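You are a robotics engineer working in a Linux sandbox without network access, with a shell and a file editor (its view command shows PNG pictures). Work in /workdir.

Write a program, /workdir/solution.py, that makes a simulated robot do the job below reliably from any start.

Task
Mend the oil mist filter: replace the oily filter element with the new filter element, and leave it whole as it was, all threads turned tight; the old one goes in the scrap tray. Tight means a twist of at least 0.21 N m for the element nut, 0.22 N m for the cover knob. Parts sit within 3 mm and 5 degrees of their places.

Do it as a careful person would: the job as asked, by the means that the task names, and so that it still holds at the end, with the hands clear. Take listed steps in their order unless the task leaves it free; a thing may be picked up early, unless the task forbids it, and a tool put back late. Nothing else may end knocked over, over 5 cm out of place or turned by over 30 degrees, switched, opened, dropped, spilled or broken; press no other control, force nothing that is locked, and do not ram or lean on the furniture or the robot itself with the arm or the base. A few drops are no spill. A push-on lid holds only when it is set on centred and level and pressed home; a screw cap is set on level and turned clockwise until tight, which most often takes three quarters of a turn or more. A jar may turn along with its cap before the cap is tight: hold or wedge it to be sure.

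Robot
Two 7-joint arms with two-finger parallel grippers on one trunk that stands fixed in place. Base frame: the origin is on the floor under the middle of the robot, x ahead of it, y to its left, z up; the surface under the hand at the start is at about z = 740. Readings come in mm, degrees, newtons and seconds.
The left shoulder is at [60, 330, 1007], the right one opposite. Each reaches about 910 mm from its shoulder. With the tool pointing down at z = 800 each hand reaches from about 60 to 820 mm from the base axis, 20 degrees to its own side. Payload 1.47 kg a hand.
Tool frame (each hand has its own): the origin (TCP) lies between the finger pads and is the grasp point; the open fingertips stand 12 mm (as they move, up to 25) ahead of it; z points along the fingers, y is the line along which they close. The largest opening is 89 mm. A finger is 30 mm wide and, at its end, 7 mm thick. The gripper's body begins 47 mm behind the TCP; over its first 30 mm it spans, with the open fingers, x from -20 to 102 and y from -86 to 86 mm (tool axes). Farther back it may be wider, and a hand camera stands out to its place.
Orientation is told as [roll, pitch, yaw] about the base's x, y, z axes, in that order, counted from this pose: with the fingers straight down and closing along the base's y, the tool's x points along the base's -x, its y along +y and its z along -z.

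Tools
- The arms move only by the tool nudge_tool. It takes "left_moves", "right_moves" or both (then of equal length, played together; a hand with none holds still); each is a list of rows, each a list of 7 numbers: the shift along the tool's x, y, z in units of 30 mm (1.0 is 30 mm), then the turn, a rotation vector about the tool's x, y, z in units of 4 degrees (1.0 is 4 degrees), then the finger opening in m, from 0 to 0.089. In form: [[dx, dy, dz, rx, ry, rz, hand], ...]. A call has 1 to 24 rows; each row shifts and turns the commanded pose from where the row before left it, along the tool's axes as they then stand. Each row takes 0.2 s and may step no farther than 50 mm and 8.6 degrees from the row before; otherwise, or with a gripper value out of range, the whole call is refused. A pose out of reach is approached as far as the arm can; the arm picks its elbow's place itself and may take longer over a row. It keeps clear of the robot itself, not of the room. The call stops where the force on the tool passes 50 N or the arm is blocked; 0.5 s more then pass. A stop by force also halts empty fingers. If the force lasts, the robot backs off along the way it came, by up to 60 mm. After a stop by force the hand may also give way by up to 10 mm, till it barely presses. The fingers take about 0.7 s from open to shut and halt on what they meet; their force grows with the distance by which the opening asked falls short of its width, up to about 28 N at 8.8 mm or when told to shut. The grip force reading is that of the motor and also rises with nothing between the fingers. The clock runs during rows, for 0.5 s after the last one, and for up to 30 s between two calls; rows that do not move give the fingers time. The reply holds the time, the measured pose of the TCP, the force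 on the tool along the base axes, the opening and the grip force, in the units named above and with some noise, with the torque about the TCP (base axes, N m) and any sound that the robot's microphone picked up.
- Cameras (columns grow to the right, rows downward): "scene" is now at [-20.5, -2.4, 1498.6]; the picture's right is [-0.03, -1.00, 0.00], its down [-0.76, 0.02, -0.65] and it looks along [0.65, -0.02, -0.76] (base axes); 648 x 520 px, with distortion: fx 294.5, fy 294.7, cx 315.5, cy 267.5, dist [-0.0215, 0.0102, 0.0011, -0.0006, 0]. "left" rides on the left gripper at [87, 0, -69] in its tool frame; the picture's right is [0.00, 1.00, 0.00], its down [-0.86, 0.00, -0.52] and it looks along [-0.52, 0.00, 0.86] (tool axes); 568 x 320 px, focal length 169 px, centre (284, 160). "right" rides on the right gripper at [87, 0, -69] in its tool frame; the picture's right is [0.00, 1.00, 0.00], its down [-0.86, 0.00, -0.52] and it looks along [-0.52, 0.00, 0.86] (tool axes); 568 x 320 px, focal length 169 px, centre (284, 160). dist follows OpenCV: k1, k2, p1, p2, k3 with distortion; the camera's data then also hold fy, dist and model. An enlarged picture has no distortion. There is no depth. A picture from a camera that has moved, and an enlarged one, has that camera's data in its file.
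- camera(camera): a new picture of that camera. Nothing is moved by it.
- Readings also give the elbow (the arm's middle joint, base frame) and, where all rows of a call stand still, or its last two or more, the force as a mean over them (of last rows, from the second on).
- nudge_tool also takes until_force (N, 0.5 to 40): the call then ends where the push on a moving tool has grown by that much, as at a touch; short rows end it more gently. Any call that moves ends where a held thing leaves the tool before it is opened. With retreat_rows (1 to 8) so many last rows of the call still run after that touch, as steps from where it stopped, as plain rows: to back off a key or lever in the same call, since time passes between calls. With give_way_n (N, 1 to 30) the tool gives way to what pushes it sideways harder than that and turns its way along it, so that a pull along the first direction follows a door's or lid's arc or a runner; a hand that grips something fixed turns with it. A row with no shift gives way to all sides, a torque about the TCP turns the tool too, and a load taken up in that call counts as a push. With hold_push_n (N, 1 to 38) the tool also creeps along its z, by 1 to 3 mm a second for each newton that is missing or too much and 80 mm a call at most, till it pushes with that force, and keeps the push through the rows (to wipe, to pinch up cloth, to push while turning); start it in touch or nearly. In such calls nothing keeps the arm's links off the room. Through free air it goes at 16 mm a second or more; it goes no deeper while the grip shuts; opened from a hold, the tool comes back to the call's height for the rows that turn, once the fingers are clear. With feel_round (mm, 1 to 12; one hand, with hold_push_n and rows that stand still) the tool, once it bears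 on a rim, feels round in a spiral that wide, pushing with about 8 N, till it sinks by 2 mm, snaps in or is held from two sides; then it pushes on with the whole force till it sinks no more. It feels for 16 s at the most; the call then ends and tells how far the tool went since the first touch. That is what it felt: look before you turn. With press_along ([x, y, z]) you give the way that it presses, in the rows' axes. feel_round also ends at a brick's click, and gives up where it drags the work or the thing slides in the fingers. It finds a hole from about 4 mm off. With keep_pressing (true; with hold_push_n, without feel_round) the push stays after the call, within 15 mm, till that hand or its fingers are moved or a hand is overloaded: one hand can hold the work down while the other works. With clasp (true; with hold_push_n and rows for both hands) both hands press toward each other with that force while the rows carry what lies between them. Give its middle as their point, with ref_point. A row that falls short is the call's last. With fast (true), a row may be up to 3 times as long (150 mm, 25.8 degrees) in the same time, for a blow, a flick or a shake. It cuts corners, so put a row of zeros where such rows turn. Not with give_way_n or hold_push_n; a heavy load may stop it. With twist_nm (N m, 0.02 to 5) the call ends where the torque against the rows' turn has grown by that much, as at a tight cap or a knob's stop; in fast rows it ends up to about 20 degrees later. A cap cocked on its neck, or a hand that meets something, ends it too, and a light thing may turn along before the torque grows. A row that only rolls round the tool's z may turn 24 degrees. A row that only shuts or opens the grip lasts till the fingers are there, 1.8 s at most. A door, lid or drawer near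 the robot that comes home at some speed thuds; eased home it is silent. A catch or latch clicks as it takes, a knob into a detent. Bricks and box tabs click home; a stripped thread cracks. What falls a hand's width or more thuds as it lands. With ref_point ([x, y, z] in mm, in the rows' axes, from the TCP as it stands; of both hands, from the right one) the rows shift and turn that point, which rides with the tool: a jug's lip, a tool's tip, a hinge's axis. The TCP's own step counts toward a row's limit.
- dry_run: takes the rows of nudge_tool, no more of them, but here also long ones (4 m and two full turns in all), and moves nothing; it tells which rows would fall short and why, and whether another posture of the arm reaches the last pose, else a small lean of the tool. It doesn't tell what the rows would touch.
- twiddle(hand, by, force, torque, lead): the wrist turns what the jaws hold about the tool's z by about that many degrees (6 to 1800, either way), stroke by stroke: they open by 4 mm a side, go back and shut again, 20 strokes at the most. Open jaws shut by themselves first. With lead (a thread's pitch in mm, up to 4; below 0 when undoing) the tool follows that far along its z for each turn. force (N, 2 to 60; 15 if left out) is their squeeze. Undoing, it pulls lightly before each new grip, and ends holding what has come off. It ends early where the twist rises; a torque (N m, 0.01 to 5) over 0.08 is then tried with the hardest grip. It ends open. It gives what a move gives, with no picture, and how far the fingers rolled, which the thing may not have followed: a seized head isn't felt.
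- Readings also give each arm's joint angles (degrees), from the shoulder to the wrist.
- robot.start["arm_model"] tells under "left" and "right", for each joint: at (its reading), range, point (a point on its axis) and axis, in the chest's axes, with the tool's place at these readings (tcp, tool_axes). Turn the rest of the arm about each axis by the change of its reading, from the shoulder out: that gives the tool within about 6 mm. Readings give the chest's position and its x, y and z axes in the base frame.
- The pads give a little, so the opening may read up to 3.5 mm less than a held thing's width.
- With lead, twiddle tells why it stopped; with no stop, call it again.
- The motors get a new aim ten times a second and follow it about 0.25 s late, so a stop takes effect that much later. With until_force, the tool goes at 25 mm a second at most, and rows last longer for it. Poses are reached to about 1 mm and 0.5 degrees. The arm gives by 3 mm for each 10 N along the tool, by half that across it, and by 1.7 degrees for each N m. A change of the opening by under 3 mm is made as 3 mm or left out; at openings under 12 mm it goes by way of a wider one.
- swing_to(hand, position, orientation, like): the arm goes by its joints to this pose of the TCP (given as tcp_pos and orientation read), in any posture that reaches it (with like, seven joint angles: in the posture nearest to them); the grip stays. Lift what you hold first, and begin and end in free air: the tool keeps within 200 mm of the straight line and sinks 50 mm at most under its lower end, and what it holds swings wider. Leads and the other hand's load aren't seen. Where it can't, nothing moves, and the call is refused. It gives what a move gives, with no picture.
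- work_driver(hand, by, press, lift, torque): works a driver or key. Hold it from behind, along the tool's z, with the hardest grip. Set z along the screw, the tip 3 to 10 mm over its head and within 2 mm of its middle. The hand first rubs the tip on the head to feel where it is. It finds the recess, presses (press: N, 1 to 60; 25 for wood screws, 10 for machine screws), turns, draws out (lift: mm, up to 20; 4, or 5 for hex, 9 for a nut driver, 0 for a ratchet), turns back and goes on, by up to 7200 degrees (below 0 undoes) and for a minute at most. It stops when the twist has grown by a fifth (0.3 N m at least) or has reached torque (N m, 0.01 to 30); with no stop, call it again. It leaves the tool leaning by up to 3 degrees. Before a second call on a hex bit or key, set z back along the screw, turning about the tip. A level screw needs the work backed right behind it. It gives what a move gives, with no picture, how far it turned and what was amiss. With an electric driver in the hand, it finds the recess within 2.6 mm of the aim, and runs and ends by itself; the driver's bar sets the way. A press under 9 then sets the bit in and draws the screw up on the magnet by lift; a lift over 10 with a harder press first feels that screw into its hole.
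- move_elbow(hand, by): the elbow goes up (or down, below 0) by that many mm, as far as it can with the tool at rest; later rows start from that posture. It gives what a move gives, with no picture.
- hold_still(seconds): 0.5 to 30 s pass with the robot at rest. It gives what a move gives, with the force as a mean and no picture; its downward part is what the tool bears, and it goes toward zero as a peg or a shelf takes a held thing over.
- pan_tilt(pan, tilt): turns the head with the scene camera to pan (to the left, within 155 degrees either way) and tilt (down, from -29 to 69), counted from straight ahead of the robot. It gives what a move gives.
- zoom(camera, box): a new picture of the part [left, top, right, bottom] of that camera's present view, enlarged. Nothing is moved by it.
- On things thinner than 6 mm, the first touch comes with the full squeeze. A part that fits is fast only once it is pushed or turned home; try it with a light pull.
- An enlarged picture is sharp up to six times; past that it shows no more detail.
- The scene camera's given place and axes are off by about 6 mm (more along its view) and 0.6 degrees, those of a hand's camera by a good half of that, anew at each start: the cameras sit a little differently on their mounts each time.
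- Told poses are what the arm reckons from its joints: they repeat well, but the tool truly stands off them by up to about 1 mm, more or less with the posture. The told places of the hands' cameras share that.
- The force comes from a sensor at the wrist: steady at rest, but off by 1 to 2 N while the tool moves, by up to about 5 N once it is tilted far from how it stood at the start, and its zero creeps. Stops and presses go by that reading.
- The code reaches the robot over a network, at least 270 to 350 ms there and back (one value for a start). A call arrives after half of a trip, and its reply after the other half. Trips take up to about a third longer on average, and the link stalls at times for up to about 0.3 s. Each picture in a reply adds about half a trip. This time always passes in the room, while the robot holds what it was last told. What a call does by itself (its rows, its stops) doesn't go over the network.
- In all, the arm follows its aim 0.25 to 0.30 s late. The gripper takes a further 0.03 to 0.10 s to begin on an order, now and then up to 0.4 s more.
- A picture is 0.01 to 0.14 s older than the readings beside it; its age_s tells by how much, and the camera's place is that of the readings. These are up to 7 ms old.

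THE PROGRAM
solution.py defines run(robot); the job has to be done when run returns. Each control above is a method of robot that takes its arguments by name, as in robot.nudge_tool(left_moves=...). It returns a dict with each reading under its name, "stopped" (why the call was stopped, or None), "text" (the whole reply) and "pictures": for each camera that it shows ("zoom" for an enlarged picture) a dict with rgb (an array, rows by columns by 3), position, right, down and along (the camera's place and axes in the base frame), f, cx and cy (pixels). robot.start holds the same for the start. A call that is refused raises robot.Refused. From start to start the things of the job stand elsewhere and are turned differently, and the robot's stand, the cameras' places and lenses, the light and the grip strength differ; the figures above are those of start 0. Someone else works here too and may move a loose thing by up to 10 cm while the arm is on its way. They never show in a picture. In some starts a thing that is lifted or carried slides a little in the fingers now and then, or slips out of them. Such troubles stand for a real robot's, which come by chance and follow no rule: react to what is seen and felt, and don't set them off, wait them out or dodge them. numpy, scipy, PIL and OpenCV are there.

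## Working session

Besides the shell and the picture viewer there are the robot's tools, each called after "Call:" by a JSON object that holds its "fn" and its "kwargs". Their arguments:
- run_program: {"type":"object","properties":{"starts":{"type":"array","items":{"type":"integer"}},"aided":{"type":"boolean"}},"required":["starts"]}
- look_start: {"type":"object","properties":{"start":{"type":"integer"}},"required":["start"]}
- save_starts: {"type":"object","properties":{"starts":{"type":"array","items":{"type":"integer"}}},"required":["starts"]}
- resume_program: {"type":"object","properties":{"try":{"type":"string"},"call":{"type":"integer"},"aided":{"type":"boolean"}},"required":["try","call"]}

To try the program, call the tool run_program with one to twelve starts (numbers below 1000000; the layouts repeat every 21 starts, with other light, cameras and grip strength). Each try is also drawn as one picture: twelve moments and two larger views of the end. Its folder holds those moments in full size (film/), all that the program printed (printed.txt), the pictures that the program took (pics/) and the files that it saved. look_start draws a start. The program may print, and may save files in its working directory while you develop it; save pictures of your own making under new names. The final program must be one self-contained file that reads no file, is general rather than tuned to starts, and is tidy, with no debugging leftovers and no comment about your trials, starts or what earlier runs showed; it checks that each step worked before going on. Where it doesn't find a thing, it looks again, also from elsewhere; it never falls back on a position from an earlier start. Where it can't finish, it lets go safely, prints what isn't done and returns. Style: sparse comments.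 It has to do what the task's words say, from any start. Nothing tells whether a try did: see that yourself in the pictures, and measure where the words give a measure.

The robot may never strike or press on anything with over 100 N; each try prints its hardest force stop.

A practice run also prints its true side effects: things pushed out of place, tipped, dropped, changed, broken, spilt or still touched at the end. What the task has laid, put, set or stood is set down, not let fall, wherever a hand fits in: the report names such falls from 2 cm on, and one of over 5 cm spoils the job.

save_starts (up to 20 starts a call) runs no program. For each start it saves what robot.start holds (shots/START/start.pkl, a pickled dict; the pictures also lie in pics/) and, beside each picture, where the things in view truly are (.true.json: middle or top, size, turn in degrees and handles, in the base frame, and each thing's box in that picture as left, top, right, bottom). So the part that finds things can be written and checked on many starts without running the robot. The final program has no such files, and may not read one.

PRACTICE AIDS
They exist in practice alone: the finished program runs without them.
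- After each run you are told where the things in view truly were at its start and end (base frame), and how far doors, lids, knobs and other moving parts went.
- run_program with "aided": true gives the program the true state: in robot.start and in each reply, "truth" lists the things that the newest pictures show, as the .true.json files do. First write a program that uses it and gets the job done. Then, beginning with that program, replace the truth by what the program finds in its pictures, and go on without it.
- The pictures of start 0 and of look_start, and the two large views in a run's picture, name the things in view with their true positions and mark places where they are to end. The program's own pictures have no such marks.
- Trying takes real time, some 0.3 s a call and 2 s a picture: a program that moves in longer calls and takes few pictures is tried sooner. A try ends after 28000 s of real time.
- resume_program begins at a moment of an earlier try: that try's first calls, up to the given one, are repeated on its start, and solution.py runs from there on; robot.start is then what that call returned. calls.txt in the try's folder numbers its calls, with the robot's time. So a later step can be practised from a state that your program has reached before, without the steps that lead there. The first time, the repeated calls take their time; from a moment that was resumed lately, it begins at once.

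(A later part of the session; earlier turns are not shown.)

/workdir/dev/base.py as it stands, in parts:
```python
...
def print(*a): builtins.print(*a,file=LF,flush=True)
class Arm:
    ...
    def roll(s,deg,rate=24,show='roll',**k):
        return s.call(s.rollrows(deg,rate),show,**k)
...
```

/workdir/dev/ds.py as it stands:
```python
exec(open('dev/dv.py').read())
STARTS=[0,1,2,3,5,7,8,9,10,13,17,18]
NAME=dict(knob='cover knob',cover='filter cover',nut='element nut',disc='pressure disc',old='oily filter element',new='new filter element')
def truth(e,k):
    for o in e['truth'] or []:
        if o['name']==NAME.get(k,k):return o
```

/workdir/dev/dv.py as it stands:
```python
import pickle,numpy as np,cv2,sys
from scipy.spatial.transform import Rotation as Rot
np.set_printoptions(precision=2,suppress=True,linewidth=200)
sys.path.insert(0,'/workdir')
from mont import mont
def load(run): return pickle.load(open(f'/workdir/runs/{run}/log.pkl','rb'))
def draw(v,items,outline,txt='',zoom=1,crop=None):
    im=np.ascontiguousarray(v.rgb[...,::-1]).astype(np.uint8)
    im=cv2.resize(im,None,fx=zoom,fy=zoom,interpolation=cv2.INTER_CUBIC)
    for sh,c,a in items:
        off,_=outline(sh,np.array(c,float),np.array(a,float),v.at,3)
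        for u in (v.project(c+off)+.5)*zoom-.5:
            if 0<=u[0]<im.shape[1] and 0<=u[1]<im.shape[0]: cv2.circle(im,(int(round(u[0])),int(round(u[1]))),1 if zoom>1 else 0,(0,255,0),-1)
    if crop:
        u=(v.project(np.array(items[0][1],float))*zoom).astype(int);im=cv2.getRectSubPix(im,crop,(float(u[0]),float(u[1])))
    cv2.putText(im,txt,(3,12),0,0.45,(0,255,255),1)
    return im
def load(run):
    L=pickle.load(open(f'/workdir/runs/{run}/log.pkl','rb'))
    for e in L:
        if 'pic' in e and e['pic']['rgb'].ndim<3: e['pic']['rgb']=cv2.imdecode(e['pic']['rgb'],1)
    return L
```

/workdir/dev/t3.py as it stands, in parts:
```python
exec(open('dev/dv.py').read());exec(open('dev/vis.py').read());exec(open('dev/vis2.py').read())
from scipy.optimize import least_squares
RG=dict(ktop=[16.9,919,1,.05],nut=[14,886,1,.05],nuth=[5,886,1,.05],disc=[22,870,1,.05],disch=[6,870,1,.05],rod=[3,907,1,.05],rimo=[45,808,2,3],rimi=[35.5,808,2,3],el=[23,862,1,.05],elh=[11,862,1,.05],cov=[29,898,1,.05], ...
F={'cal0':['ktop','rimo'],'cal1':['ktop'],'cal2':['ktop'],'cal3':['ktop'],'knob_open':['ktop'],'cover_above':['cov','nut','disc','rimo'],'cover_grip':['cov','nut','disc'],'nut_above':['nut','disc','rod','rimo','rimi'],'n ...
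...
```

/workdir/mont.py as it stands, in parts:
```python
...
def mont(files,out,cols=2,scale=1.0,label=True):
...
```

View /workdir/pics/a.png

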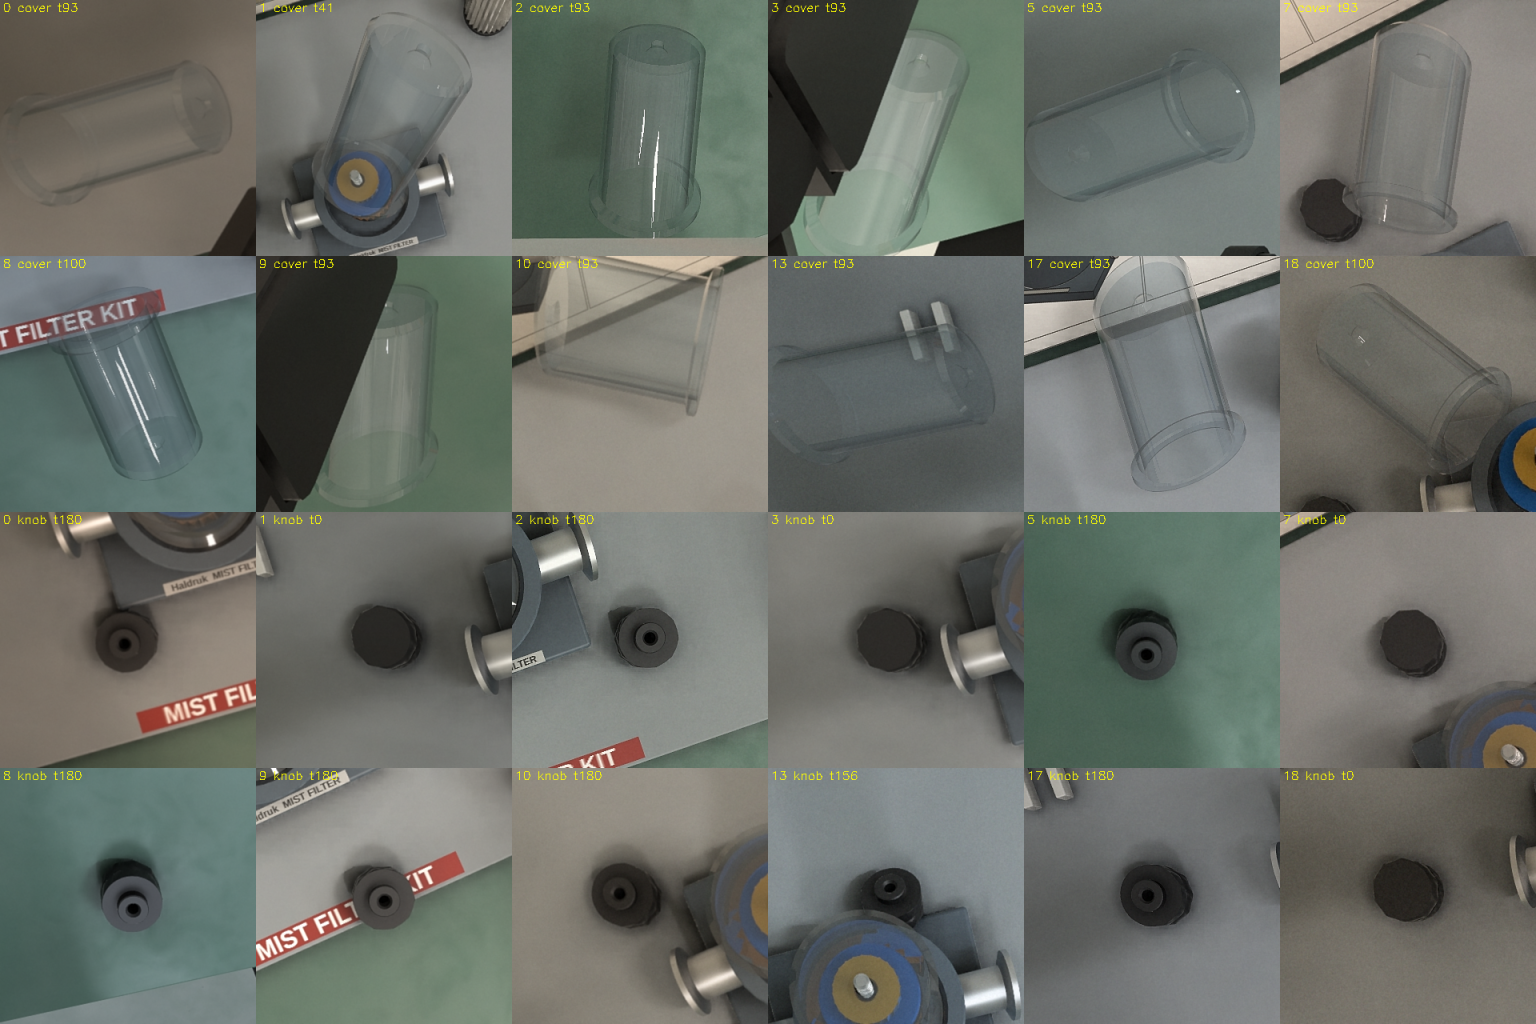

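```bash
cd /workdir
python3 - <<'E'
exec(open('dev/ds.py').read())
ims=[]
for s in STARTS:
    E={e['tag']:e for e in load(f'009_start{s}')}
    a=E['first']['pic']['rgb'].astype(float)
    print(s,[ (E[f'first_t{i}{j}']['pic']['rgb'].mean((0,1))/a[160*j:160*j+160,284*i:284*i+284].mean((0,1))).round(2).tolist() for i,j in((0,0),(1,1))],E['first_t00']['pic']['f'],E['first_t00']['pic']['cx'],E['first_t11']['pic']['cx'])
    ims.append(np.ascontiguousarray(E['first']['pic']['rgb'][...,::-1]))
mont(ims[1::2],'pics/a.png',3)
E
```

```text
0 [[0.95, 0.95, 0.95], [0.89, 0.88, 0.88]] 337.4 568.0 0.0
1 [[0.99, 0.99, 0.99], [0.98, 0.98, 0.98]] 337.4 568.0 0.0
2 [[0.91, 0.91, 0.91], [0.98, 0.98, 0.98]] 337.4 568.0 0.0
3 [[1.01, 1.01, 1.01], [1.17, 1.16, 1.17]] 337.4 568.0 0.0
5 [[0.97, 0.97, 0.97], [1.18, 1.17, 1.17]] 337.4 568.0 0.0
7 [[0.99, 0.99, 0.99], [1.04, 1.04, 1.04]] 337.4 568.0 0.0
8 [[0.86, 0.86, 0.86], [0.85, 0.85, 0.85]] 337.4 568.0 0.0
9 [[0.97, 0.97, 0.97], [1.09, 1.09, 1.09]] 337.4 568.0 0.0
10 [[0.93, 0.93, 0.93], [0.94, 0.94, 0.94]] 337.4 568.0 0.0
13 [[0.9, 0.9, 0.9], [0.93, 0.93, 0.93]] 337.4 568.0 0.0
17 [[0.99, 0.99, 0.98], [0.97, 0.97, 0.97]] 337.4 568.0 0.0
18 [[1.0, 1.0, 1.0], [0.95, 0.95, 0.95]] 337.4 568.0 0.0
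```

View /workdir/pics/a.png

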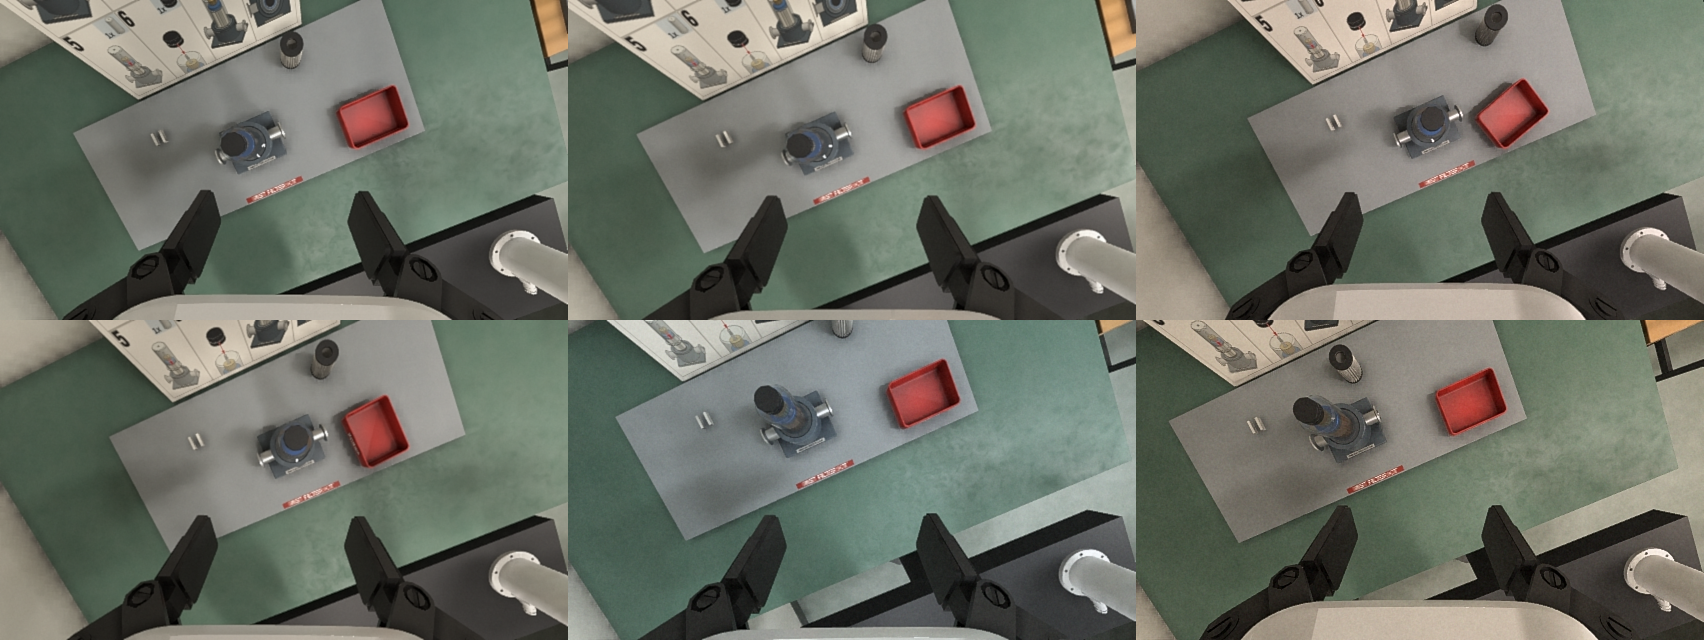

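```bash
mkdir -p /workdir/src && cd /workdir && cat > src/a_head.py <<'E'
"""Replaces the element of the oil mist filter. Lengths are in mm, angles in degrees, poses in the base frame."""
from collections import namedtuple
from functools import cached_property

import cv2
import numpy as np
from scipy.spatial.transform import Rotation as Rot

UP = np.array([0.0, 0.0, 1.0])
TABLE, BOARD = 740.0, 750.0

Pose = namedtuple('Pose', 'centre axis')
Tool = namedtuple('Tool', 'at axes')


class Trouble(Exception):
    """A step did not work."""


class Slipped(Trouble):
    """The hand has lost what it held."""


def norm(v):
    return np.linalg.norm(v, axis=-1)


def unit(v):
    return v / (norm(v)[..., None] + 1e-9)


def turn(axis, angle):
    return Rot.from_rotvec(np.multiply(axis, angle), degrees=True).as_matrix()


def angle_between(a, b):
    return np.degrees(np.arccos(np.clip(a @ b, -1, 1)))


def turn_onto(a, b):
    return turn(unit(np.cross(a, b)), angle_between(a, b))


def heading(angle):
    angle = np.radians(angle)
    return np.stack([np.cos(angle), np.sin(angle), np.zeros_like(angle)], -1)


def grid(*ranges):
    return np.stack(np.meshgrid(*ranges, indexing='ij'), -1).reshape(-1, len(ranges))


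E
cat > src/b_parts.py <<'E'
# The elevations of the eye from which a circle on a turned part can be seen.
TOP, FOOT, SIDE, ANY = (-90, 180), (-180, 90), (-65, 65), (-180, 180)
TOP_FACE, FOOT_FACE = (25, 155), (-155, -25)

# Bounds of log brightness, log red/green and log blue/green, all against the grey board.
COLOURS = {
    'black': ((-9, -0.55), (-0.2, 0.25), (-0.25, 0.2)),
    'blue': ((-9, 9), (-9, -0.12), (0.2, 9)),
    'brass': ((-0.8, 9), (0.0, 0.45), (-9, -0.35)),
    'brown': ((-9, 0), (0.25, 0.9), (-9, -0.15)),
    'pale': ((-0.55, 9), (-0.1, 0.2), (-0.3, 0.1)),
    'red': ((-9, 9), (0.55, 9), (-0.4, 0.4)),
    'grey': ((-0.7, 0.4), (-0.1, 0.1), (-0.1, 0.1)),
}


class Shape:
    """A turned shape: its circular edges, straight walls and painted circles, with heights counted from its middle."""

    def __init__(self, rings, walls=(), paint=()):
        self.rings, self.walls, self.paint = list(rings), list(walls), list(paint)

    def marks(self, step):
        """Rows of radius, height, bearing, lowest and highest eye, side of a wall (or 0) and colour (or -1)."""
        rows = []
        for r, h, seen, *colour in self.rings + self.paint:
            n = max(6, int(2 * np.pi * r / step / (2 if colour else 1)))
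            shade = list(COLOURS).index(colour[0]) if colour else -1
            rows += [(r, h, (k + 0.5) * 2 * np.pi / n, *np.radians(seen), 0, shade) for k in range(n)]
        for r, low, high in self.walls:
            n = max(1, round((high - low) / step))
            rows += [(r, low + (k + 0.5) * (high - low) / n, 0, -4, 4, side, -1) for k in range(n) for side in (-1, 1)]
        return np.array(rows, np.float32).T

    def raised(self, by):
        return Shape([(r, h + by, seen) for r, h, seen in self.rings], [(r, a + by, b + by) for r, a, b in self.walls],
                     [(r, h + by, seen, colour) for r, h, seen, colour in self.paint])

    def __add__(self, other):
        return Shape(self.rings + other.rings, self.walls + other.walls, self.paint + other.paint)


def element_shape(pleats):
    return Shape([(22.8, 30, TOP), (22.8, -30, FOOT), (11, 30, TOP_FACE), (11, -30, FOOT_FACE),
                  (22.8, 24.5, SIDE), (22.8, -24.5, SIDE)], [(22.5, -30, 30)],
                 [(17, 30, TOP_FACE, 'black'), (17, -30, FOOT_FACE, 'black'),
                  (21, 12, SIDE, pleats), (21, 0, SIDE, pleats), (21, -12, SIDE, pleats)])


def washer_shape(radius, half, hole, colour):
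    middle = (radius + hole) / 2
    return Shape([(radius - 0.4, half, TOP), (radius - 0.4, -half, FOOT), (hole, half, TOP_FACE), (hole, -half, FOOT_FACE)],
                 [(radius, -half, half)],
                 [(middle, half, TOP_FACE, colour), (middle, -half, FOOT_FACE, colour), (radius, 0, SIDE, colour)])


KNOB_SHAPE = Shape([(16.5, 10.5, (-60, 65)), (16.5, 10.5, (120, 180)), (17.6, 8.5, (85, 120)), (17.2, -6, FOOT),
                    (8, -10.5, FOOT_FACE), (3.5, -10.5, FOOT_FACE)], [(17.6, -6, 9)],
                   [(11, 10.5, TOP_FACE, 'black'), (13, -6, FOOT_FACE, 'black'), (17, 2, SIDE, 'black')])
COVER_SHAPE = Shape([(28.8, 46, ANY), (34, -48, FOOT), (34, -44, TOP), (26.5, -48, FOOT_FACE)], [(29, -42, 46)])
HOUSING_SHAPE = Shape([(45.8, 57, TOP), (36.5, 58, TOP_FACE)])
ROD_SHAPE = Shape([(2.6, 157, TOP)], [(3, 138, 156)])

E
cat > src/c_view.py <<'E'
class View:
    """A picture with its camera. The mount is the camera's error of place and aim; the white is the board's colour."""

    def __init__(self, picture, mount, white):
        self.rgb = np.asarray(picture['rgb'], np.float32)
        self.told_at = np.array(picture['position'], float)
        self.told_axes = Rot.from_matrix(np.array([picture[k] for k in ('right', 'down', 'along')]).T).as_matrix()
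        self.f, self.mid = picture['f'], np.array([picture['cx'], picture['cy']], float)
        self.white = white
        self.blind = np.zeros(self.rgb.shape[:2], np.uint8)
        self.cues = {}
        self.correct(mount)

    def correct(self, mount):
        self.at = self.told_at + self.told_axes @ mount[:3]
        self.axes = self.told_axes @ turn(mount[3:], 1)

    def project(self, points):
        v = (points - self.at) @ self.axes
        return v[..., :2] / np.maximum(v[..., 2:], 1.0) * self.f + self.mid - 0.5

    def ground(self, uv, z):
        uv = (np.asarray(uv, float) + 0.5 - self.mid) / self.f
        ray = np.concatenate([uv, np.ones(uv.shape[:-1] + (1,))], -1) @ self.axes.T
        return self.at + ray * (z - self.at[2]) / np.minimum(ray[..., 2:], -1e-3)

    def scale(self, point):
        return self.f / max((point - self.at) @ self.axes[:, 2], 20.0)

    def hide(self, points):
        hull = cv2.convexHull(np.clip(self.project(points), -9999, 9999).astype(np.int32))
        cv2.fillConvexPoly(self.blind, hull, 1)

    def pixels(self, uv):
        """The row and column of each place, and whether the picture shows the room there."""
        height, width = self.blind.shape
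        col = np.clip(uv[..., 0] + 0.5, 0, width - 1).astype(np.int32)
        row = np.clip(uv[..., 1] + 0.5, 0, height - 1).astype(np.int32)
        return row, col, (col > 1) & (row > 1) & (col < width - 2) & (row < height - 2) & (self.blind[row, col] == 0)

    @cached_property
    def smooth(self):
        return cv2.GaussianBlur(self.rgb, (0, 0), 1.0)

    def sample(self, uv):
        uv = uv.astype(np.float32)
        return cv2.remap(self.smooth, uv[..., 0], uv[..., 1], cv2.INTER_LINEAR, borderMode=cv2.BORDER_REPLICATE)

    @cached_property
    def colours(self):
        r, g, b = np.log((self.smooth + 4) / (self.white + 4)).transpose(2, 0, 1)
        features = ((r + g + b) / 3, 0.25), (r - g, 0.1), (b - g, 0.1)
        return {name: np.prod([np.clip(0.5 + np.minimum(x - low, high - x) / soft, 0, 1)
                               for (x, soft), (low, high) in zip(features, bounds)], 0).astype(np.float32)
                for name, bounds in COLOURS.items()}

    def cue_maps(self, slack):
        """Edge evidence in eight directions, spread over the slack (pixels), and then the colours."""
        slack = int(np.clip(round(slack), 1, 12))
        if slack not in self.cues:
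            blur = 0.6 + 0.12 * slack
            shade = np.log(cv2.GaussianBlur(self.rgb, (0, 0), blur) + 25)
            gx, gy = cv2.Sobel(shade, -1, 1, 0), cv2.Sobel(shade, -1, 0, 1)
            slope = np.array([norm(gx * np.sin(a) - gy * np.cos(a)) for a in np.arange(8) * np.pi / 8])
            edges = np.maximum(slope - np.roll(slope, 4, 0), 0) ** 2
            edges /= edges + (3 * np.median(slope) + 0.04) ** 2
            pad = cv2.getStructuringElement(cv2.MORPH_ELLIPSE, (slack | 1, slack | 1))
            spread = [cv2.GaussianBlur(cv2.dilate(e.astype(np.float32), pad), (0, 0), 0.4 + 0.25 * slack) for e in edges]
            self.cues[slack] = np.array(spread + list(self.colours.values()))
        return self.cues[slack]


def outline(marks, centres, axes, eye):
    """For each pose: the points of the marks, their tangents, and whether they show to the eye."""
    r, h, bearing, low, high, side, _ = marks
    to_eye = (eye - centres).astype(np.float32)
    axes = axes.astype(np.float32)
    above = (to_eye * axes).sum(-1, keepdims=True)
    radial = to_eye - above * axes + np.float32([1e-3, 2e-3, 3e-3])
    away = norm(radial)[:, None]
    frame = np.stack([unit(radial), np.cross(axes, unit(radial)), axes], 1)
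    wall = side != 0
    bearing = bearing + side * np.arccos(np.minimum(r / away, 1))
    c, s = np.cos(bearing), np.sin(bearing)
    elevation = np.arctan2(above - h, away * c - r)
    shows = (elevation >= low) & (elevation <= high) & (~wall | (away > 1.2 * r))
    points = np.stack([r * c, r * s, h + 0 * c], -1) @ frame + centres[:, None].astype(np.float32)
    return points, np.stack([-s * ~wall, c * ~wall, wall + 0 * c], -1) @ frame, shows


def match(views, shape, centres, axes, slack, step=8.0):
    """How well the pictures bear out the shape in each pose, from 0 to 1; edges may be off by the slack."""
    marks = shape.marks(step)
    colour = marks[6].astype(np.int32)
    painted = colour >= 0
    sums = np.zeros((4, len(centres)))
    for view in views:
        scale = view.scale(np.median(centres, 0))
        maps = view.cue_maps(2 * slack * scale)
        for k in range(0, len(centres), 2000):
            batch = slice(k, k + 2000)
            points, tangents, shows = outline(marks, centres[batch], axes[batch], view.at)
            uv = view.project(points)
            run = view.project(points + tangents) - uv
            direction = np.round(np.arctan2(run[..., 1], run[..., 0]) * (8 / np.pi)).astype(np.int32) % 8
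            row, col, in_view = view.pixels(uv)
            cue = maps[np.where(painted, 8 + colour, direction), row, col]
            weight = shows * np.where(painted, 1, norm(run) / scale) * np.where(in_view, 1, 0.25)
            cue = cue * in_view * weight
            sums[:, batch] += [cue @ ~painted, weight @ ~painted, cue @ painted, weight @ painted]
    paint = sums[2] / (sums[3] + 1e-6) if painted.any() else 1.0
    return sums[0] / (sums[1] + 1e-6) * (0.3 + 0.7 * paint)


def find_edges(view, uv, normal, reach):
    """Along each normal, the offset (pixels) of the likeliest edge within reach, and its strength from 0 to 1."""
    steps = np.arange(-np.ceil(reach) - 2, np.ceil(reach) + 2.1, 0.5)
    along = np.stack([-normal[:, 1], normal[:, 0]], -1)
    line = uv[:, None] + normal[:, None] * steps[None, :, None]
    shade = sum(view.sample(line + k * along[:, None]) for k in (-2.0, 0.0, 2.0)) / 3
    slope = norm(shade[:, 4:] - shade[:, :-4])
    steps = steps[2:-2]
    strength = slope / (slope + 3.0 + 0.02 * shade.mean((1, 2))[:, None])
    peak = np.zeros_like(slope, bool)
    peak[:, 1:-1] = (slope[:, 1:-1] >= slope[:, :-2]) & (slope[:, 1:-1] > slope[:, 2:])
    best = np.argmax(peak * (0.02 * np.log1p(slope) + strength) * np.exp(-0.35 * (steps / reach) ** 2), 1)
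    best = np.clip(best, 1, len(steps) - 2)
    row = np.arange(len(uv))
    a, b, c = slope[row, best - 1], slope[row, best], slope[row, best + 1]
    shift = np.clip(0.25 * (a - c) / np.minimum(a - 2 * b + c, -1e-6), -0.5, 0.5)
    return steps[best] + shift, strength[row, best] * peak[row, best]


def fit_edges(views, shape, place, start, spread, reaches=(2.5, 1.8, 1.2, 0.8)):
    """Fits the numbers that place() makes a pose of, near their start, so that the outline lies on edges in all views."""
    marks = shape.marks(1.5)
    marks = marks[:, marks[6] < 0]
    x = np.array(start, float)
    for reach in reaches:
        centre, axis = place(x)
        found = []
        for view in views:
            points, tangents, shows = (a[0] for a in outline(marks, centre[None], axis[None], view.at))
            uv, scale = view.project(points), view.scale(centre)
            run = view.project(points + 0.2 * tangents) - uv
            keep = shows & view.pixels(uv)[2]
            if keep.sum() > 10:
                uv, run = uv[keep], run[keep]
                normal = unit(run[:, ::-1] * [1, -1])
                shift, strength = find_edges(view, uv, normal, max(reach * scale, 1.5))
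                weight = strength ** 2 * np.minimum(norm(run) * 5 / scale, 1)
                soft = np.full(len(uv), np.hypot(0.15 + 0.2 * reach, 0.6 / scale))
                found.append((view, points[keep] - centre, uv + normal * shift[:, None], normal / scale, weight, soft))
        if not found:
            break
        weight, soft = (np.concatenate([f[k] for f in found]) for k in (4, 5))

        def misses(y):
            c, a = place(y)
            lean = turn_onto(axis, a)
            return np.concatenate([((v.project(c + off @ lean.T) - uv) * n).sum(1) for v, off, uv, n, *_ in found])

        prior = 8.0 / np.square(spread)
        for _ in range(4):
            miss = misses(x)
            slope = np.array([misses(x + d) - miss for d in 0.05 * np.eye(len(x))]) / 0.05
            pull = slope * weight / (1 + (miss / soft) ** 2) ** 2 / soft ** 2
            x = x - np.linalg.solve(pull @ slope.T + np.diag(prior), pull @ miss + prior * (x - start))
    return x


E
cat > dev/t4.py <<'E'
exec(open('dev/ds.py').read())
for f in ('a_head','b_parts','c_view'): exec(open(f'src/{f}.py').read())
def white_of(pic):
    v=View(pic,np.zeros(6),np.ones(3));P=grid(np.arange(480,800,8.),np.arange(-150,450,8.),[750.]);r,c,k=v.pixels(v.project(P));px=v.smooth[r[k],c[k]]
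    return np.median(px[px[:,1]<1.06*(px[:,0]+px[:,2])/2],0)
def show(v,shape,pose,txt='',crop=(300,300),zoom=1):
    im=np.ascontiguousarray(v.rgb[...,::-1]).astype(np.uint8);im[v.blind>0]//=2;im[v.blind>0,2]+=60
    im=cv2.resize(im,None,fx=zoom,fy=zoom,interpolation=cv2.INTER_CUBIC)
    m=shape.marks(3.);p,t,s=outline(m,np.array(pose[0],float)[None],np.array(pose[1],float)[None],v.at)
    for u in (v.project(p[0][s[0]&(m[6]<0)])+.5)*zoom-.5:
        if 0<=u[0]<im.shape[1] and 0<=u[1]<im.shape[0]: cv2.circle(im,(int(round(u[0])),int(round(u[1]))),1,(0,255,0),-1)
    if crop:
        u=v.project(np.array(pose[0],float))*zoom;u=np.clip(u,np.array(crop)/2,np.array(im.shape[1::-1])-np.array(crop)/2);im=cv2.getRectSubPix(im,crop,(float(int(u[0])),float(int(u[1]))))
    cv2.putText(im,txt,(3,14),0,0.5,(0,255,255),1);return im
FILTER=HOUSING_SHAPE+KNOB_SHAPE.raised(158.5)+Shape([(21.5,120,TOP)],[(29,60,146)],[(19,120,ANY,'blue')])
E
cat > dev/t5.py <<'E'
exec(open('dev/t4.py').read())
import time
CAL={};ims=[]
for s in STARTS:
    E={e['tag']:e for e in load(f'009_start{s}')};H=np.array(truth(E['cal0'],'knob')['centre'][:2])
    w=white_of(E['first']['pic']);v=View(E['first']['pic'],np.zeros(6),w);t=time.time()
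    C=grid(np.arange(350,900,3.),np.arange(-300,600,3.),[750.]);sc=match([v],FILTER,C,np.tile(UP,(len(C),1)),2)
    b=C[sc.argmax()];far=norm(C-b)>25
    txt=f'{s} w{w.astype(int)} first {b[:2]-H} {sc.max():.2f} 2nd {sc[far].max():.2f} t{time.time()-t:.1f}'
    vs=[View(E[f'cal{k}']['pic'],np.zeros(6),w) for k in range(4)]
    def place(x):
        for v in vs:v.correct(x[3:])
        return x[:3],UP
    CS=KNOB_SHAPE.raised(158.5)+HOUSING_SHAPE
    x=fit_edges(vs,CS,place,[*b,0,0,0,0,0,0],np.array([10,10,3,4,4,4,.4,.4,.4]),(8,6,5,4,3,2,1.2,.8,.8));place(x)
    print(txt,'cal',x-[*H,750,0,0,0,0,0,0],[round(match([v],KNOB_SHAPE,x[None,:3]+158.5*UP,UP[None],.5,2)[0],2) for v in vs])
    CAL[s]=(x,w)
pickle.dump(CAL,open('dev/cal9.pkl','wb'))
E
python3 dev/t5.py | sed 's/np.float64//g'
```

```text
0 w[128 115 104] first [0. 0.] 0.57 2nd 0.32 t1.5 cal [-0.19 -0.41 -0.93 -0.8   0.75 -2.68  0.08  0.46  0.13] [(0.98), (0.52), (0.96), (0.99)]
1 w[125 123 119] first [ 0. -3.] 0.59 2nd 0.30 t1.4 cal [-0.19  0.66 -0.12  0.29  1.54  0.91  0.03 -0.32 -0.19] [(0.98), (0.71), (0.98), (0.98)]
2 w[130 132 126] first [-2. -4.] 0.61 2nd 0.35 t1.4 cal [-0.34 -1.95 -1.5  -0.71  0.65 -3.51 -0.05 -0.07  0.01] [(0.96), (0.82), (0.5), (0.46)]
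3 w[137 133 128] first [0. 3.] 0.58 2nd 0.30 t1.4 cal [ 0.27  0.6  -0.47 -0.16 -1.61  3.17 -0.01  0.12  0.1 ] [(0.97), (0.84), (0.97), (0.94)]
5 w[130 136 133] first [3. 6.] 0.57 2nd 0.29 t1.5 cal [ 2.12  5.25 -0.98 -0.88 -0.32  3.86  0.19 -0.05  0.04] [(0.97), (0.76), (0.19), (0.25)]
7 w[135 128 122] first [-3. -2.] 0.61 2nd 0.37 t1.9 cal [-0.3  -0.49 -1.04 -1.97 -1.92 -6.6  -0.23  0.1   0.14] [(0.96), (0.96), (0.95), (0.73)]
8 w[133 137 144] first [-1.  0.] 0.55 2nd 0.30 t1.8 cal [-0.36 -0.4  -2.36  0.77  0.21  0.73  0.08  0.08  0.12] [(0.97), (0.89), (0.96), (0.98)]
9 w[130 125 118] first [0. 1.] 0.66 2nd 0.35 t1.8 cal [-0.06  0.95 -0.16  2.   -2.29  1.17 -0.17 -0.13 -0.34] [(0.97), (0.9), (0.97), (0.81)]
10 w[136 130 118] first [2. 7.] 0.48 2nd 0.31 t1.5 cal [ 0.44  7.01 -0.39 -3.13 -0.22  3.12 -0.23  0.53  0.35] [(0.96), (0.94), (0.23), (0.33)]
13 w[125 126 127] first [-1.  3.] 0.52 2nd 0.29 t1.7 cal [-0.34  0.15 -1.07  0.02 -0.4   4.03  0.27  0.36  0.24] [(0.96), (0.84), (0.95), (0.98)]
17 w[122 119 120] first [ 2. -4.] 0.58 2nd 0.30 t1.7 cal [ 1.83 -3.59 -1.6   0.21 -0.04  0.32  0.3  -0.33 -0.05] [(0.67), (0.39), (0.31), (0.64)]
18 w[123 107  98] first [ 2. -5.] 0.52 2nd 0.34 t1.6 cal [ 1.67 -2.39 -0.07  1.7   0.93 -0.99 -0.29 -0.11 -0.18] [(0.95), (0.83), (0.37), (0.56)]
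```

```bash
cd /workdir && cat > src/d_find.py <<'E'
def best_upright(views, shape, centre, reach, slack):
    """The best matching place for an upright shape at the centre's height and within reach of it, with its score."""
    span = np.arange(-reach, reach + 0.1, slack)
    centres = centre + grid(span, span, [0.0])
    scores = match(views, shape, centres, np.tile(UP, (len(centres), 1)), slack, min(3 + 2 * slack, 8))
    return centres[scores.argmax()], scores.max()


def score_of(views, shape, pose):
    return float(match(views, shape, pose.centre[None], pose.axis[None], 0.8, 3.0)[0])


def calibrate(views, filter_at):
    """Finds the filter's place and the camera's mount from views of the knob taken all round it."""
    knob = filter_at + KNOB.seat * UP
    seen = [v.project(best_upright([v], KNOB.shape, knob, 20, 1.0)[0] + KNOB.half * UP) for v in views]
    start, spread = np.r_[filter_at, np.zeros(6)], np.array([10, 10, 2, 4, 4, 4, 0.4, 0.4, 0.4])

    def place(x):
        for view in views:
            view.correct(x[3:])
        return Pose(x[:3], UP)

    def misses(x):
        top = place(x).centre + (KNOB.seat + KNOB.half) * UP
        return np.concatenate([(v.project(top) - uv) / v.scale(top) for v, uv in zip(views, seen)] + [(x - start) / spread])

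    x = least_squares(misses, start, loss='soft_l1').x
    shape = KNOB.shape.raised(KNOB.seat) + HOUSING_SHAPE
    x = fit_edges(views, shape, place, x, spread, (3, 2.5, 2, 1.5, 1, 0.8), start)
    knob = Pose(place(x).centre + KNOB.seat * UP, UP)
    return x[:3], x[3:], min(score_of([v], KNOB.shape, knob) for v in views)


def evolve(views, part, centres, axes, slacks=(4.0, 3.0, 2.0, 1.4, 1.0)):
    """Breeds the best of the given poses into ever better ones."""
    rng = np.random.default_rng(0)
    for slack in slacks:
        best = np.argsort(-match(views, part.shape, centres, axes, slack, 3 + 1.5 * slack))[:80].repeat(50)
        stray = rng.uniform(0, slack, (len(best), 1)) * (np.arange(len(best)) % 50 > 0)[:, None]
        centres = centres[best] + stray * rng.normal(size=(len(best), 3))
        axes = unit(axes[best] + stray * 1.5 / part.size * rng.normal(size=(len(best), 3)))
    best = match(views, part.shape, centres, axes, slacks[-1], 4.0).argmax()
    return Pose(centres[best], axes[best])


def fit_pose(views, shape, pose, shift=(3, 3, 3), lean=5.0):
    """Refines a pose, which is expected to be right within the given shifts and lean."""
    across = turn_onto(UP, pose.axis * np.copysign(1, pose.axis[2]))[:, :2]

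    def place(x):
        return Pose(pose.centre + x[:3], turn(across @ x[3:], 1) @ pose.axis)

    return place(fit_edges(views, shape, place, np.zeros(5), np.r_[shift, lean, lean]))


E
python3 - <<'E'
import re
p='src/c_view.py';s=open(p).read()
s=s.replace('''def fit_edges(views, shape, place, start, spread, reaches=(2.5, 1.8, 1.2, 0.8)):
    """Fits the numbers that place() makes a pose of, near their start, so that the outline lies on edges in all views."""''','''def fit_edges(views, shape, place, start, spread, reaches=(2.5, 1.8, 1.2, 0.8), usual=0.0):
    """Fits the numbers that place() makes a pose of, near their usual values, so that the outline lies on edges."""''').replace('prior * (x - start)','prior * (x - usual)')
open(p,'w').write(s)
p='src/a_head.py';s=open(p).read()
s=s.replace('from scipy.spatial','from scipy.optimize import least_squares\nfrom scipy.spatial');open(p,'w').write(s)
E
cat >> src/b_parts.py <<'E'

class Part:
    """A part of the filter. The seat is the height of its middle over the board when it is fitted."""

    def __init__(self, name, shape, radius, half, seat):
        self.name, self.shape, self.radius, self.half, self.seat = name, shape, radius, half, seat
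        self.size = np.hypot(radius, half)


KNOB = Part('cover knob', KNOB_SHAPE, 18, 10.5, 158.5)
COVER = Part('filter cover', COVER_SHAPE, 29, 48, 100)
NUT = Part('element nut', washer_shape(14, 8, 4.7, 'brass'), 14, 8, 128)
DISC = Part('pressure disc', washer_shape(22, 4, 5.8, 'blue'), 22, 4, 116)
OLD = Part('oily element', element_shape('brown'), 23, 30, 82)
NEW = Part('new element', element_shape('pale'), 23, 30, 82)


E
sed -i "s/('a_head','b_parts','c_view')/('a_head','b_parts','c_view','d_find')/" dev/t4.py
cat >> dev/t4.py <<'E'
PART=dict(knob=KNOB,cover=COVER,nut=NUT,disc=DISC,old=OLD,new=NEW)
def sphere(n):
    i=np.arange(n)+.5;z=1-2*i/n;p=i*2.399963;return np.c_[np.sqrt(1-z*z)*np.cos(p),np.sqrt(1-z*z)*np.sin(p),z]
E
python3 - <<'E'
s=open('dev/t5.py').read()
a=s.index('    def place');b=s.index('    CAL[s]')
s=s[:a]+"    h,m,q=calibrate(vs,b);x=np.r_[h,m];print(s,x-[*H,750,0,0,0,0,0,0],round(q,2),[round(score_of([v],KNOB.shape,Pose(h+158.5*UP,UP)),2) for v in vs])\n"+s[b:]
open('dev/t5.py','w').write(s)
E
python3 dev/t5.py
cat > dev/t6.py <<'E'
exec(open('dev/t4.py').read())
import time
CAL=pickle.load(open('dev/cal9.pkl','rb'));ims=[];POSE={}
for s in STARTS:
    E={e['tag']:e for e in load(f'009_start{s}')};x,w=CAL[s];row=[]
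    for k,P in PART.items():
        if k+'_c1' not in E:continue
        o=truth(E[k+'_c1'],k) or truth(E[k+'_c0'],k)
        if not o:continue
        vs=[View(E[k+t]['pic'],x[3:],w) for t in('_c0','_c1')];c=np.array(o['centre'])
        A=sphere(3000);A=A[np.abs(np.degrees(np.arccos(A[:,2]))-o['tilt'])<4]
        p=evolve(vs,P,np.tile(c,(len(A),1)),A,(2,1.4,1));p=fit_pose(vs,P.shape,p);q=score_of(vs,P.shape,p)
        POSE[s,k]=(p.centre,p.axis,c,o['tilt']);row.append(f"{k} {(p.centre-c).round(1).tolist()} t{angle_between(p.axis,UP):.0f}/{o['tilt']} q{q:.2f}")
        if k in sys.argv[1:] and len(ims)<12: ims.append(show(vs[0],P.shape,p,f'{s} {q:.2f}',(420,400),1.3))
    print(s,' | '.join(row))
pickle.dump(POSE,open('dev/pose9.pkl','wb'));mont(ims,'pics/a.png',4)
E
python3 dev/t6.py cover
```

```text
0 [-0.19 -0.41 -0.79 -0.78  0.87 -2.82  0.1   0.46  0.14] 0.5 [0.99, 0.5, 0.97, 0.99]
1 [-0.19  0.66 -0.09  0.29  1.57  0.88  0.03 -0.32 -0.19] 0.69 [0.99, 0.69, 0.97, 0.98]
2 [ 0.29 -0.1  -1.19 -2.7   1.03 -3.8  -0.   -0.08  0.08] 0.81 [0.99, 0.81, 0.96, 0.99]
3 [ 0.27  0.6  -0.42 -0.15 -1.57  3.12 -0.    0.12  0.11] 0.84 [0.99, 0.84, 0.96, 0.94]
5 [ 0.11  0.09 -0.69  4.6   0.39  4.03  0.22 -0.04  0.08] 0.74 [0.99, 0.74, 0.95, 0.99]
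7 [-0.3  -0.49 -0.84 -1.95 -1.75 -6.79 -0.21  0.09  0.15] 0.74 [0.98, 0.97, 0.95, 0.74]
8 [-0.36 -0.4  -2.    0.82  0.51  0.37  0.12  0.07  0.15] 0.89 [0.98, 0.89, 0.97, 0.98]
9 [-0.06  0.95 -0.14  2.   -2.28  1.15 -0.16 -0.13 -0.34] 0.82 [0.98, 0.91, 0.96, 0.82]
10 [ 0.42  2.02 -0.71  1.41 -1.8   2.79 -0.18  0.56  0.25] 0.81 [0.98, 0.94, 0.96, 0.81]
13 [-0.34  0.15 -0.91  0.02 -0.26  3.87  0.29  0.36  0.25] 0.83 [0.98, 0.83, 0.96, 0.98]
17 [-0.46  0.52  1.14 -1.74 -1.5   5.44 -0.16 -0.46 -0.11] 0.69 [0.97, 0.69, 0.94, 0.94]
18 [ 0.   -0.98  0.44  0.61  2.74 -0.74 -0.3  -0.13 -0.08] 0.83 [0.97, 0.83, 0.94, 0.94]
0 knob [0.0, -0.3, -0.4] t178/180 q0.87 | cover [-0.5, -0.5, -3.9] t94/93 q0.63 | nut [0.3, -0.2, -0.4] t4/0 q0.98 | disc [-0.8, 0.2, -1.7] t14/16 q0.96 | old [0.2, -0.2, -1.2] t90/90 q0.84 | new [-0.4, -1.1, -1.2] t90/90 q0.77
1 knob [-0.8, 0.3, 0.1] t4/0 q0.95 | cover [0.2, 0.6, -0.4] t41/41 q0.66 | nut [-1.0, 0.7, -0.4] t4/0 q0.86 | disc [-0.4, 1.6, -6.6] t10/0 q0.54 | old [0.8, -0.2, -1.7] t24/0 q0.29 | new [-0.7, 0.6, -1.3] t1/0 q0.87
2 knob [0.2, -0.8, -1.0] t175/180 q0.68 | cover [-0.4, 0.1, -3.0] t96/93 q0.67 | nut [1.3, -0.1, -2.5] t50/48 q0.72 | disc [0.4, -0.8, -3.9] t177/180 q0.97 | old [1.0, -0.4, -1.3] t180/180 q0.94 | new [0.9, -0.4, -1.8] t90/90 q0.85
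3 knob [0.5, 1.4, 1.7] t8/0 q0.90 | cover [-0.0, 0.6, -3.8] t93/93 q0.59 | nut [0.6, 0.8, -0.2] t4/0 q0.95 | disc [0.5, 0.4, -1.9] t3/0 q0.98 | old [-0.0, 0.5, -1.7] t89/90 q0.80 | new [0.1, 0.4, -1.1] t90/90 q0.85
5 knob [-0.0, -0.2, 0.2] t176/180 q0.65 | cover [0.5, -0.0, -1.8] t94/93 q0.61 | nut [0.8, 1.7, -1.9] t37/47 q0.61 | disc [0.3, -0.4, -1.1] t1/0 q0.98 | old [0.7, -0.1, -1.2] t91/90 q0.80
7 knob [0.2, -1.4, -0.3] t6/0 q0.95 | cover [1.2, -1.1, -1.0] t93/93 q0.63 | disc [0.4, -0.0, -2.4] t5/0 q0.98 | old [-0.4, -0.3, -1.3] t0/0 q0.80 | new [-0.7, -0.6, -1.7] t90/90 q0.83
8 knob [-0.6, -2.3, -2.8] t177/180 q0.83 | cover [-0.0, -1.9, -1.7] t102/100 q0.72 | nut [0.7, -1.8, -0.5] t107/90 q0.34 | disc [-0.4, -1.0, -2.2] t61/60 q0.96 | old [0.4, -1.0, -2.1] t89/90 q0.85 | new [0.1, -0.9, -2.3] t0/0 q0.95
9 knob [0.4, 0.6, 0.4] t176/180 q0.77 | cover [0.9, 0.6, -1.5] t93/93 q0.63 | nut [0.3, 2.7, -3.8] t84/90 q0.50 | disc [0.1, 0.4, -1.8] t4/0 q0.98 | old [0.2, 1.0, -1.4] t90/90 q0.80 | new [0.4, 0.5, -0.3] t91/90 q0.82
10 knob [0.2, 2.3, 0.1] t174/180 q0.83 | cover [0.5, 2.7, -0.6] t92/93 q0.65 | nut [-0.1, 1.9, -1.2] t5/0 q0.80 | disc [0.2, 1.1, -4.2] t13/0 q0.57 | old [-0.6, -0.5, -0.4] t20/0 q0.26 | new [0.4, 2.4, -0.8] t90/90 q0.87
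13 knob [-0.3, 0.1, -0.3] t161/156 q0.85 | cover [-0.3, -0.8, -2.7] t92/93 q0.58 | nut [0.3, 2.2, -0.3] t95/90 q0.58 | disc [-0.2, -0.0, -2.0] t3/0 q0.97 | old [-0.5, -0.5, -1.3] t89/90 q0.76 | new [0.2, 0.0, -1.3] t90/90 q0.82
17 knob [-1.2, 0.6, 0.6] t177/180 q0.84 | cover [0.2, 1.0, -0.1] t92/93 q0.73 | nut [-0.9, 1.8, -0.5] t6/0 q0.92 | disc [-1.6, 1.3, 1.0] t157/157 q0.90 | old [0.2, 1.1, -1.0] t90/90 q0.74 | new [-1.1, 0.2, 2.1] t91/90 q0.79
18 knob [0.0, -1.3, 0.8] t5/0 q0.90 | cover [0.8, -1.2, 0.2] t100/100 q0.54 | nut [0.2, -0.6, -3.5] t177/180 q0.93 | disc [1.1, -1.0, 0.2] t176/180 q0.95 | old [0.4, -0.5, -0.0] t91/90 q0.72 | new [0.4, -0.5, 0.0] t90/90 q0.76
```

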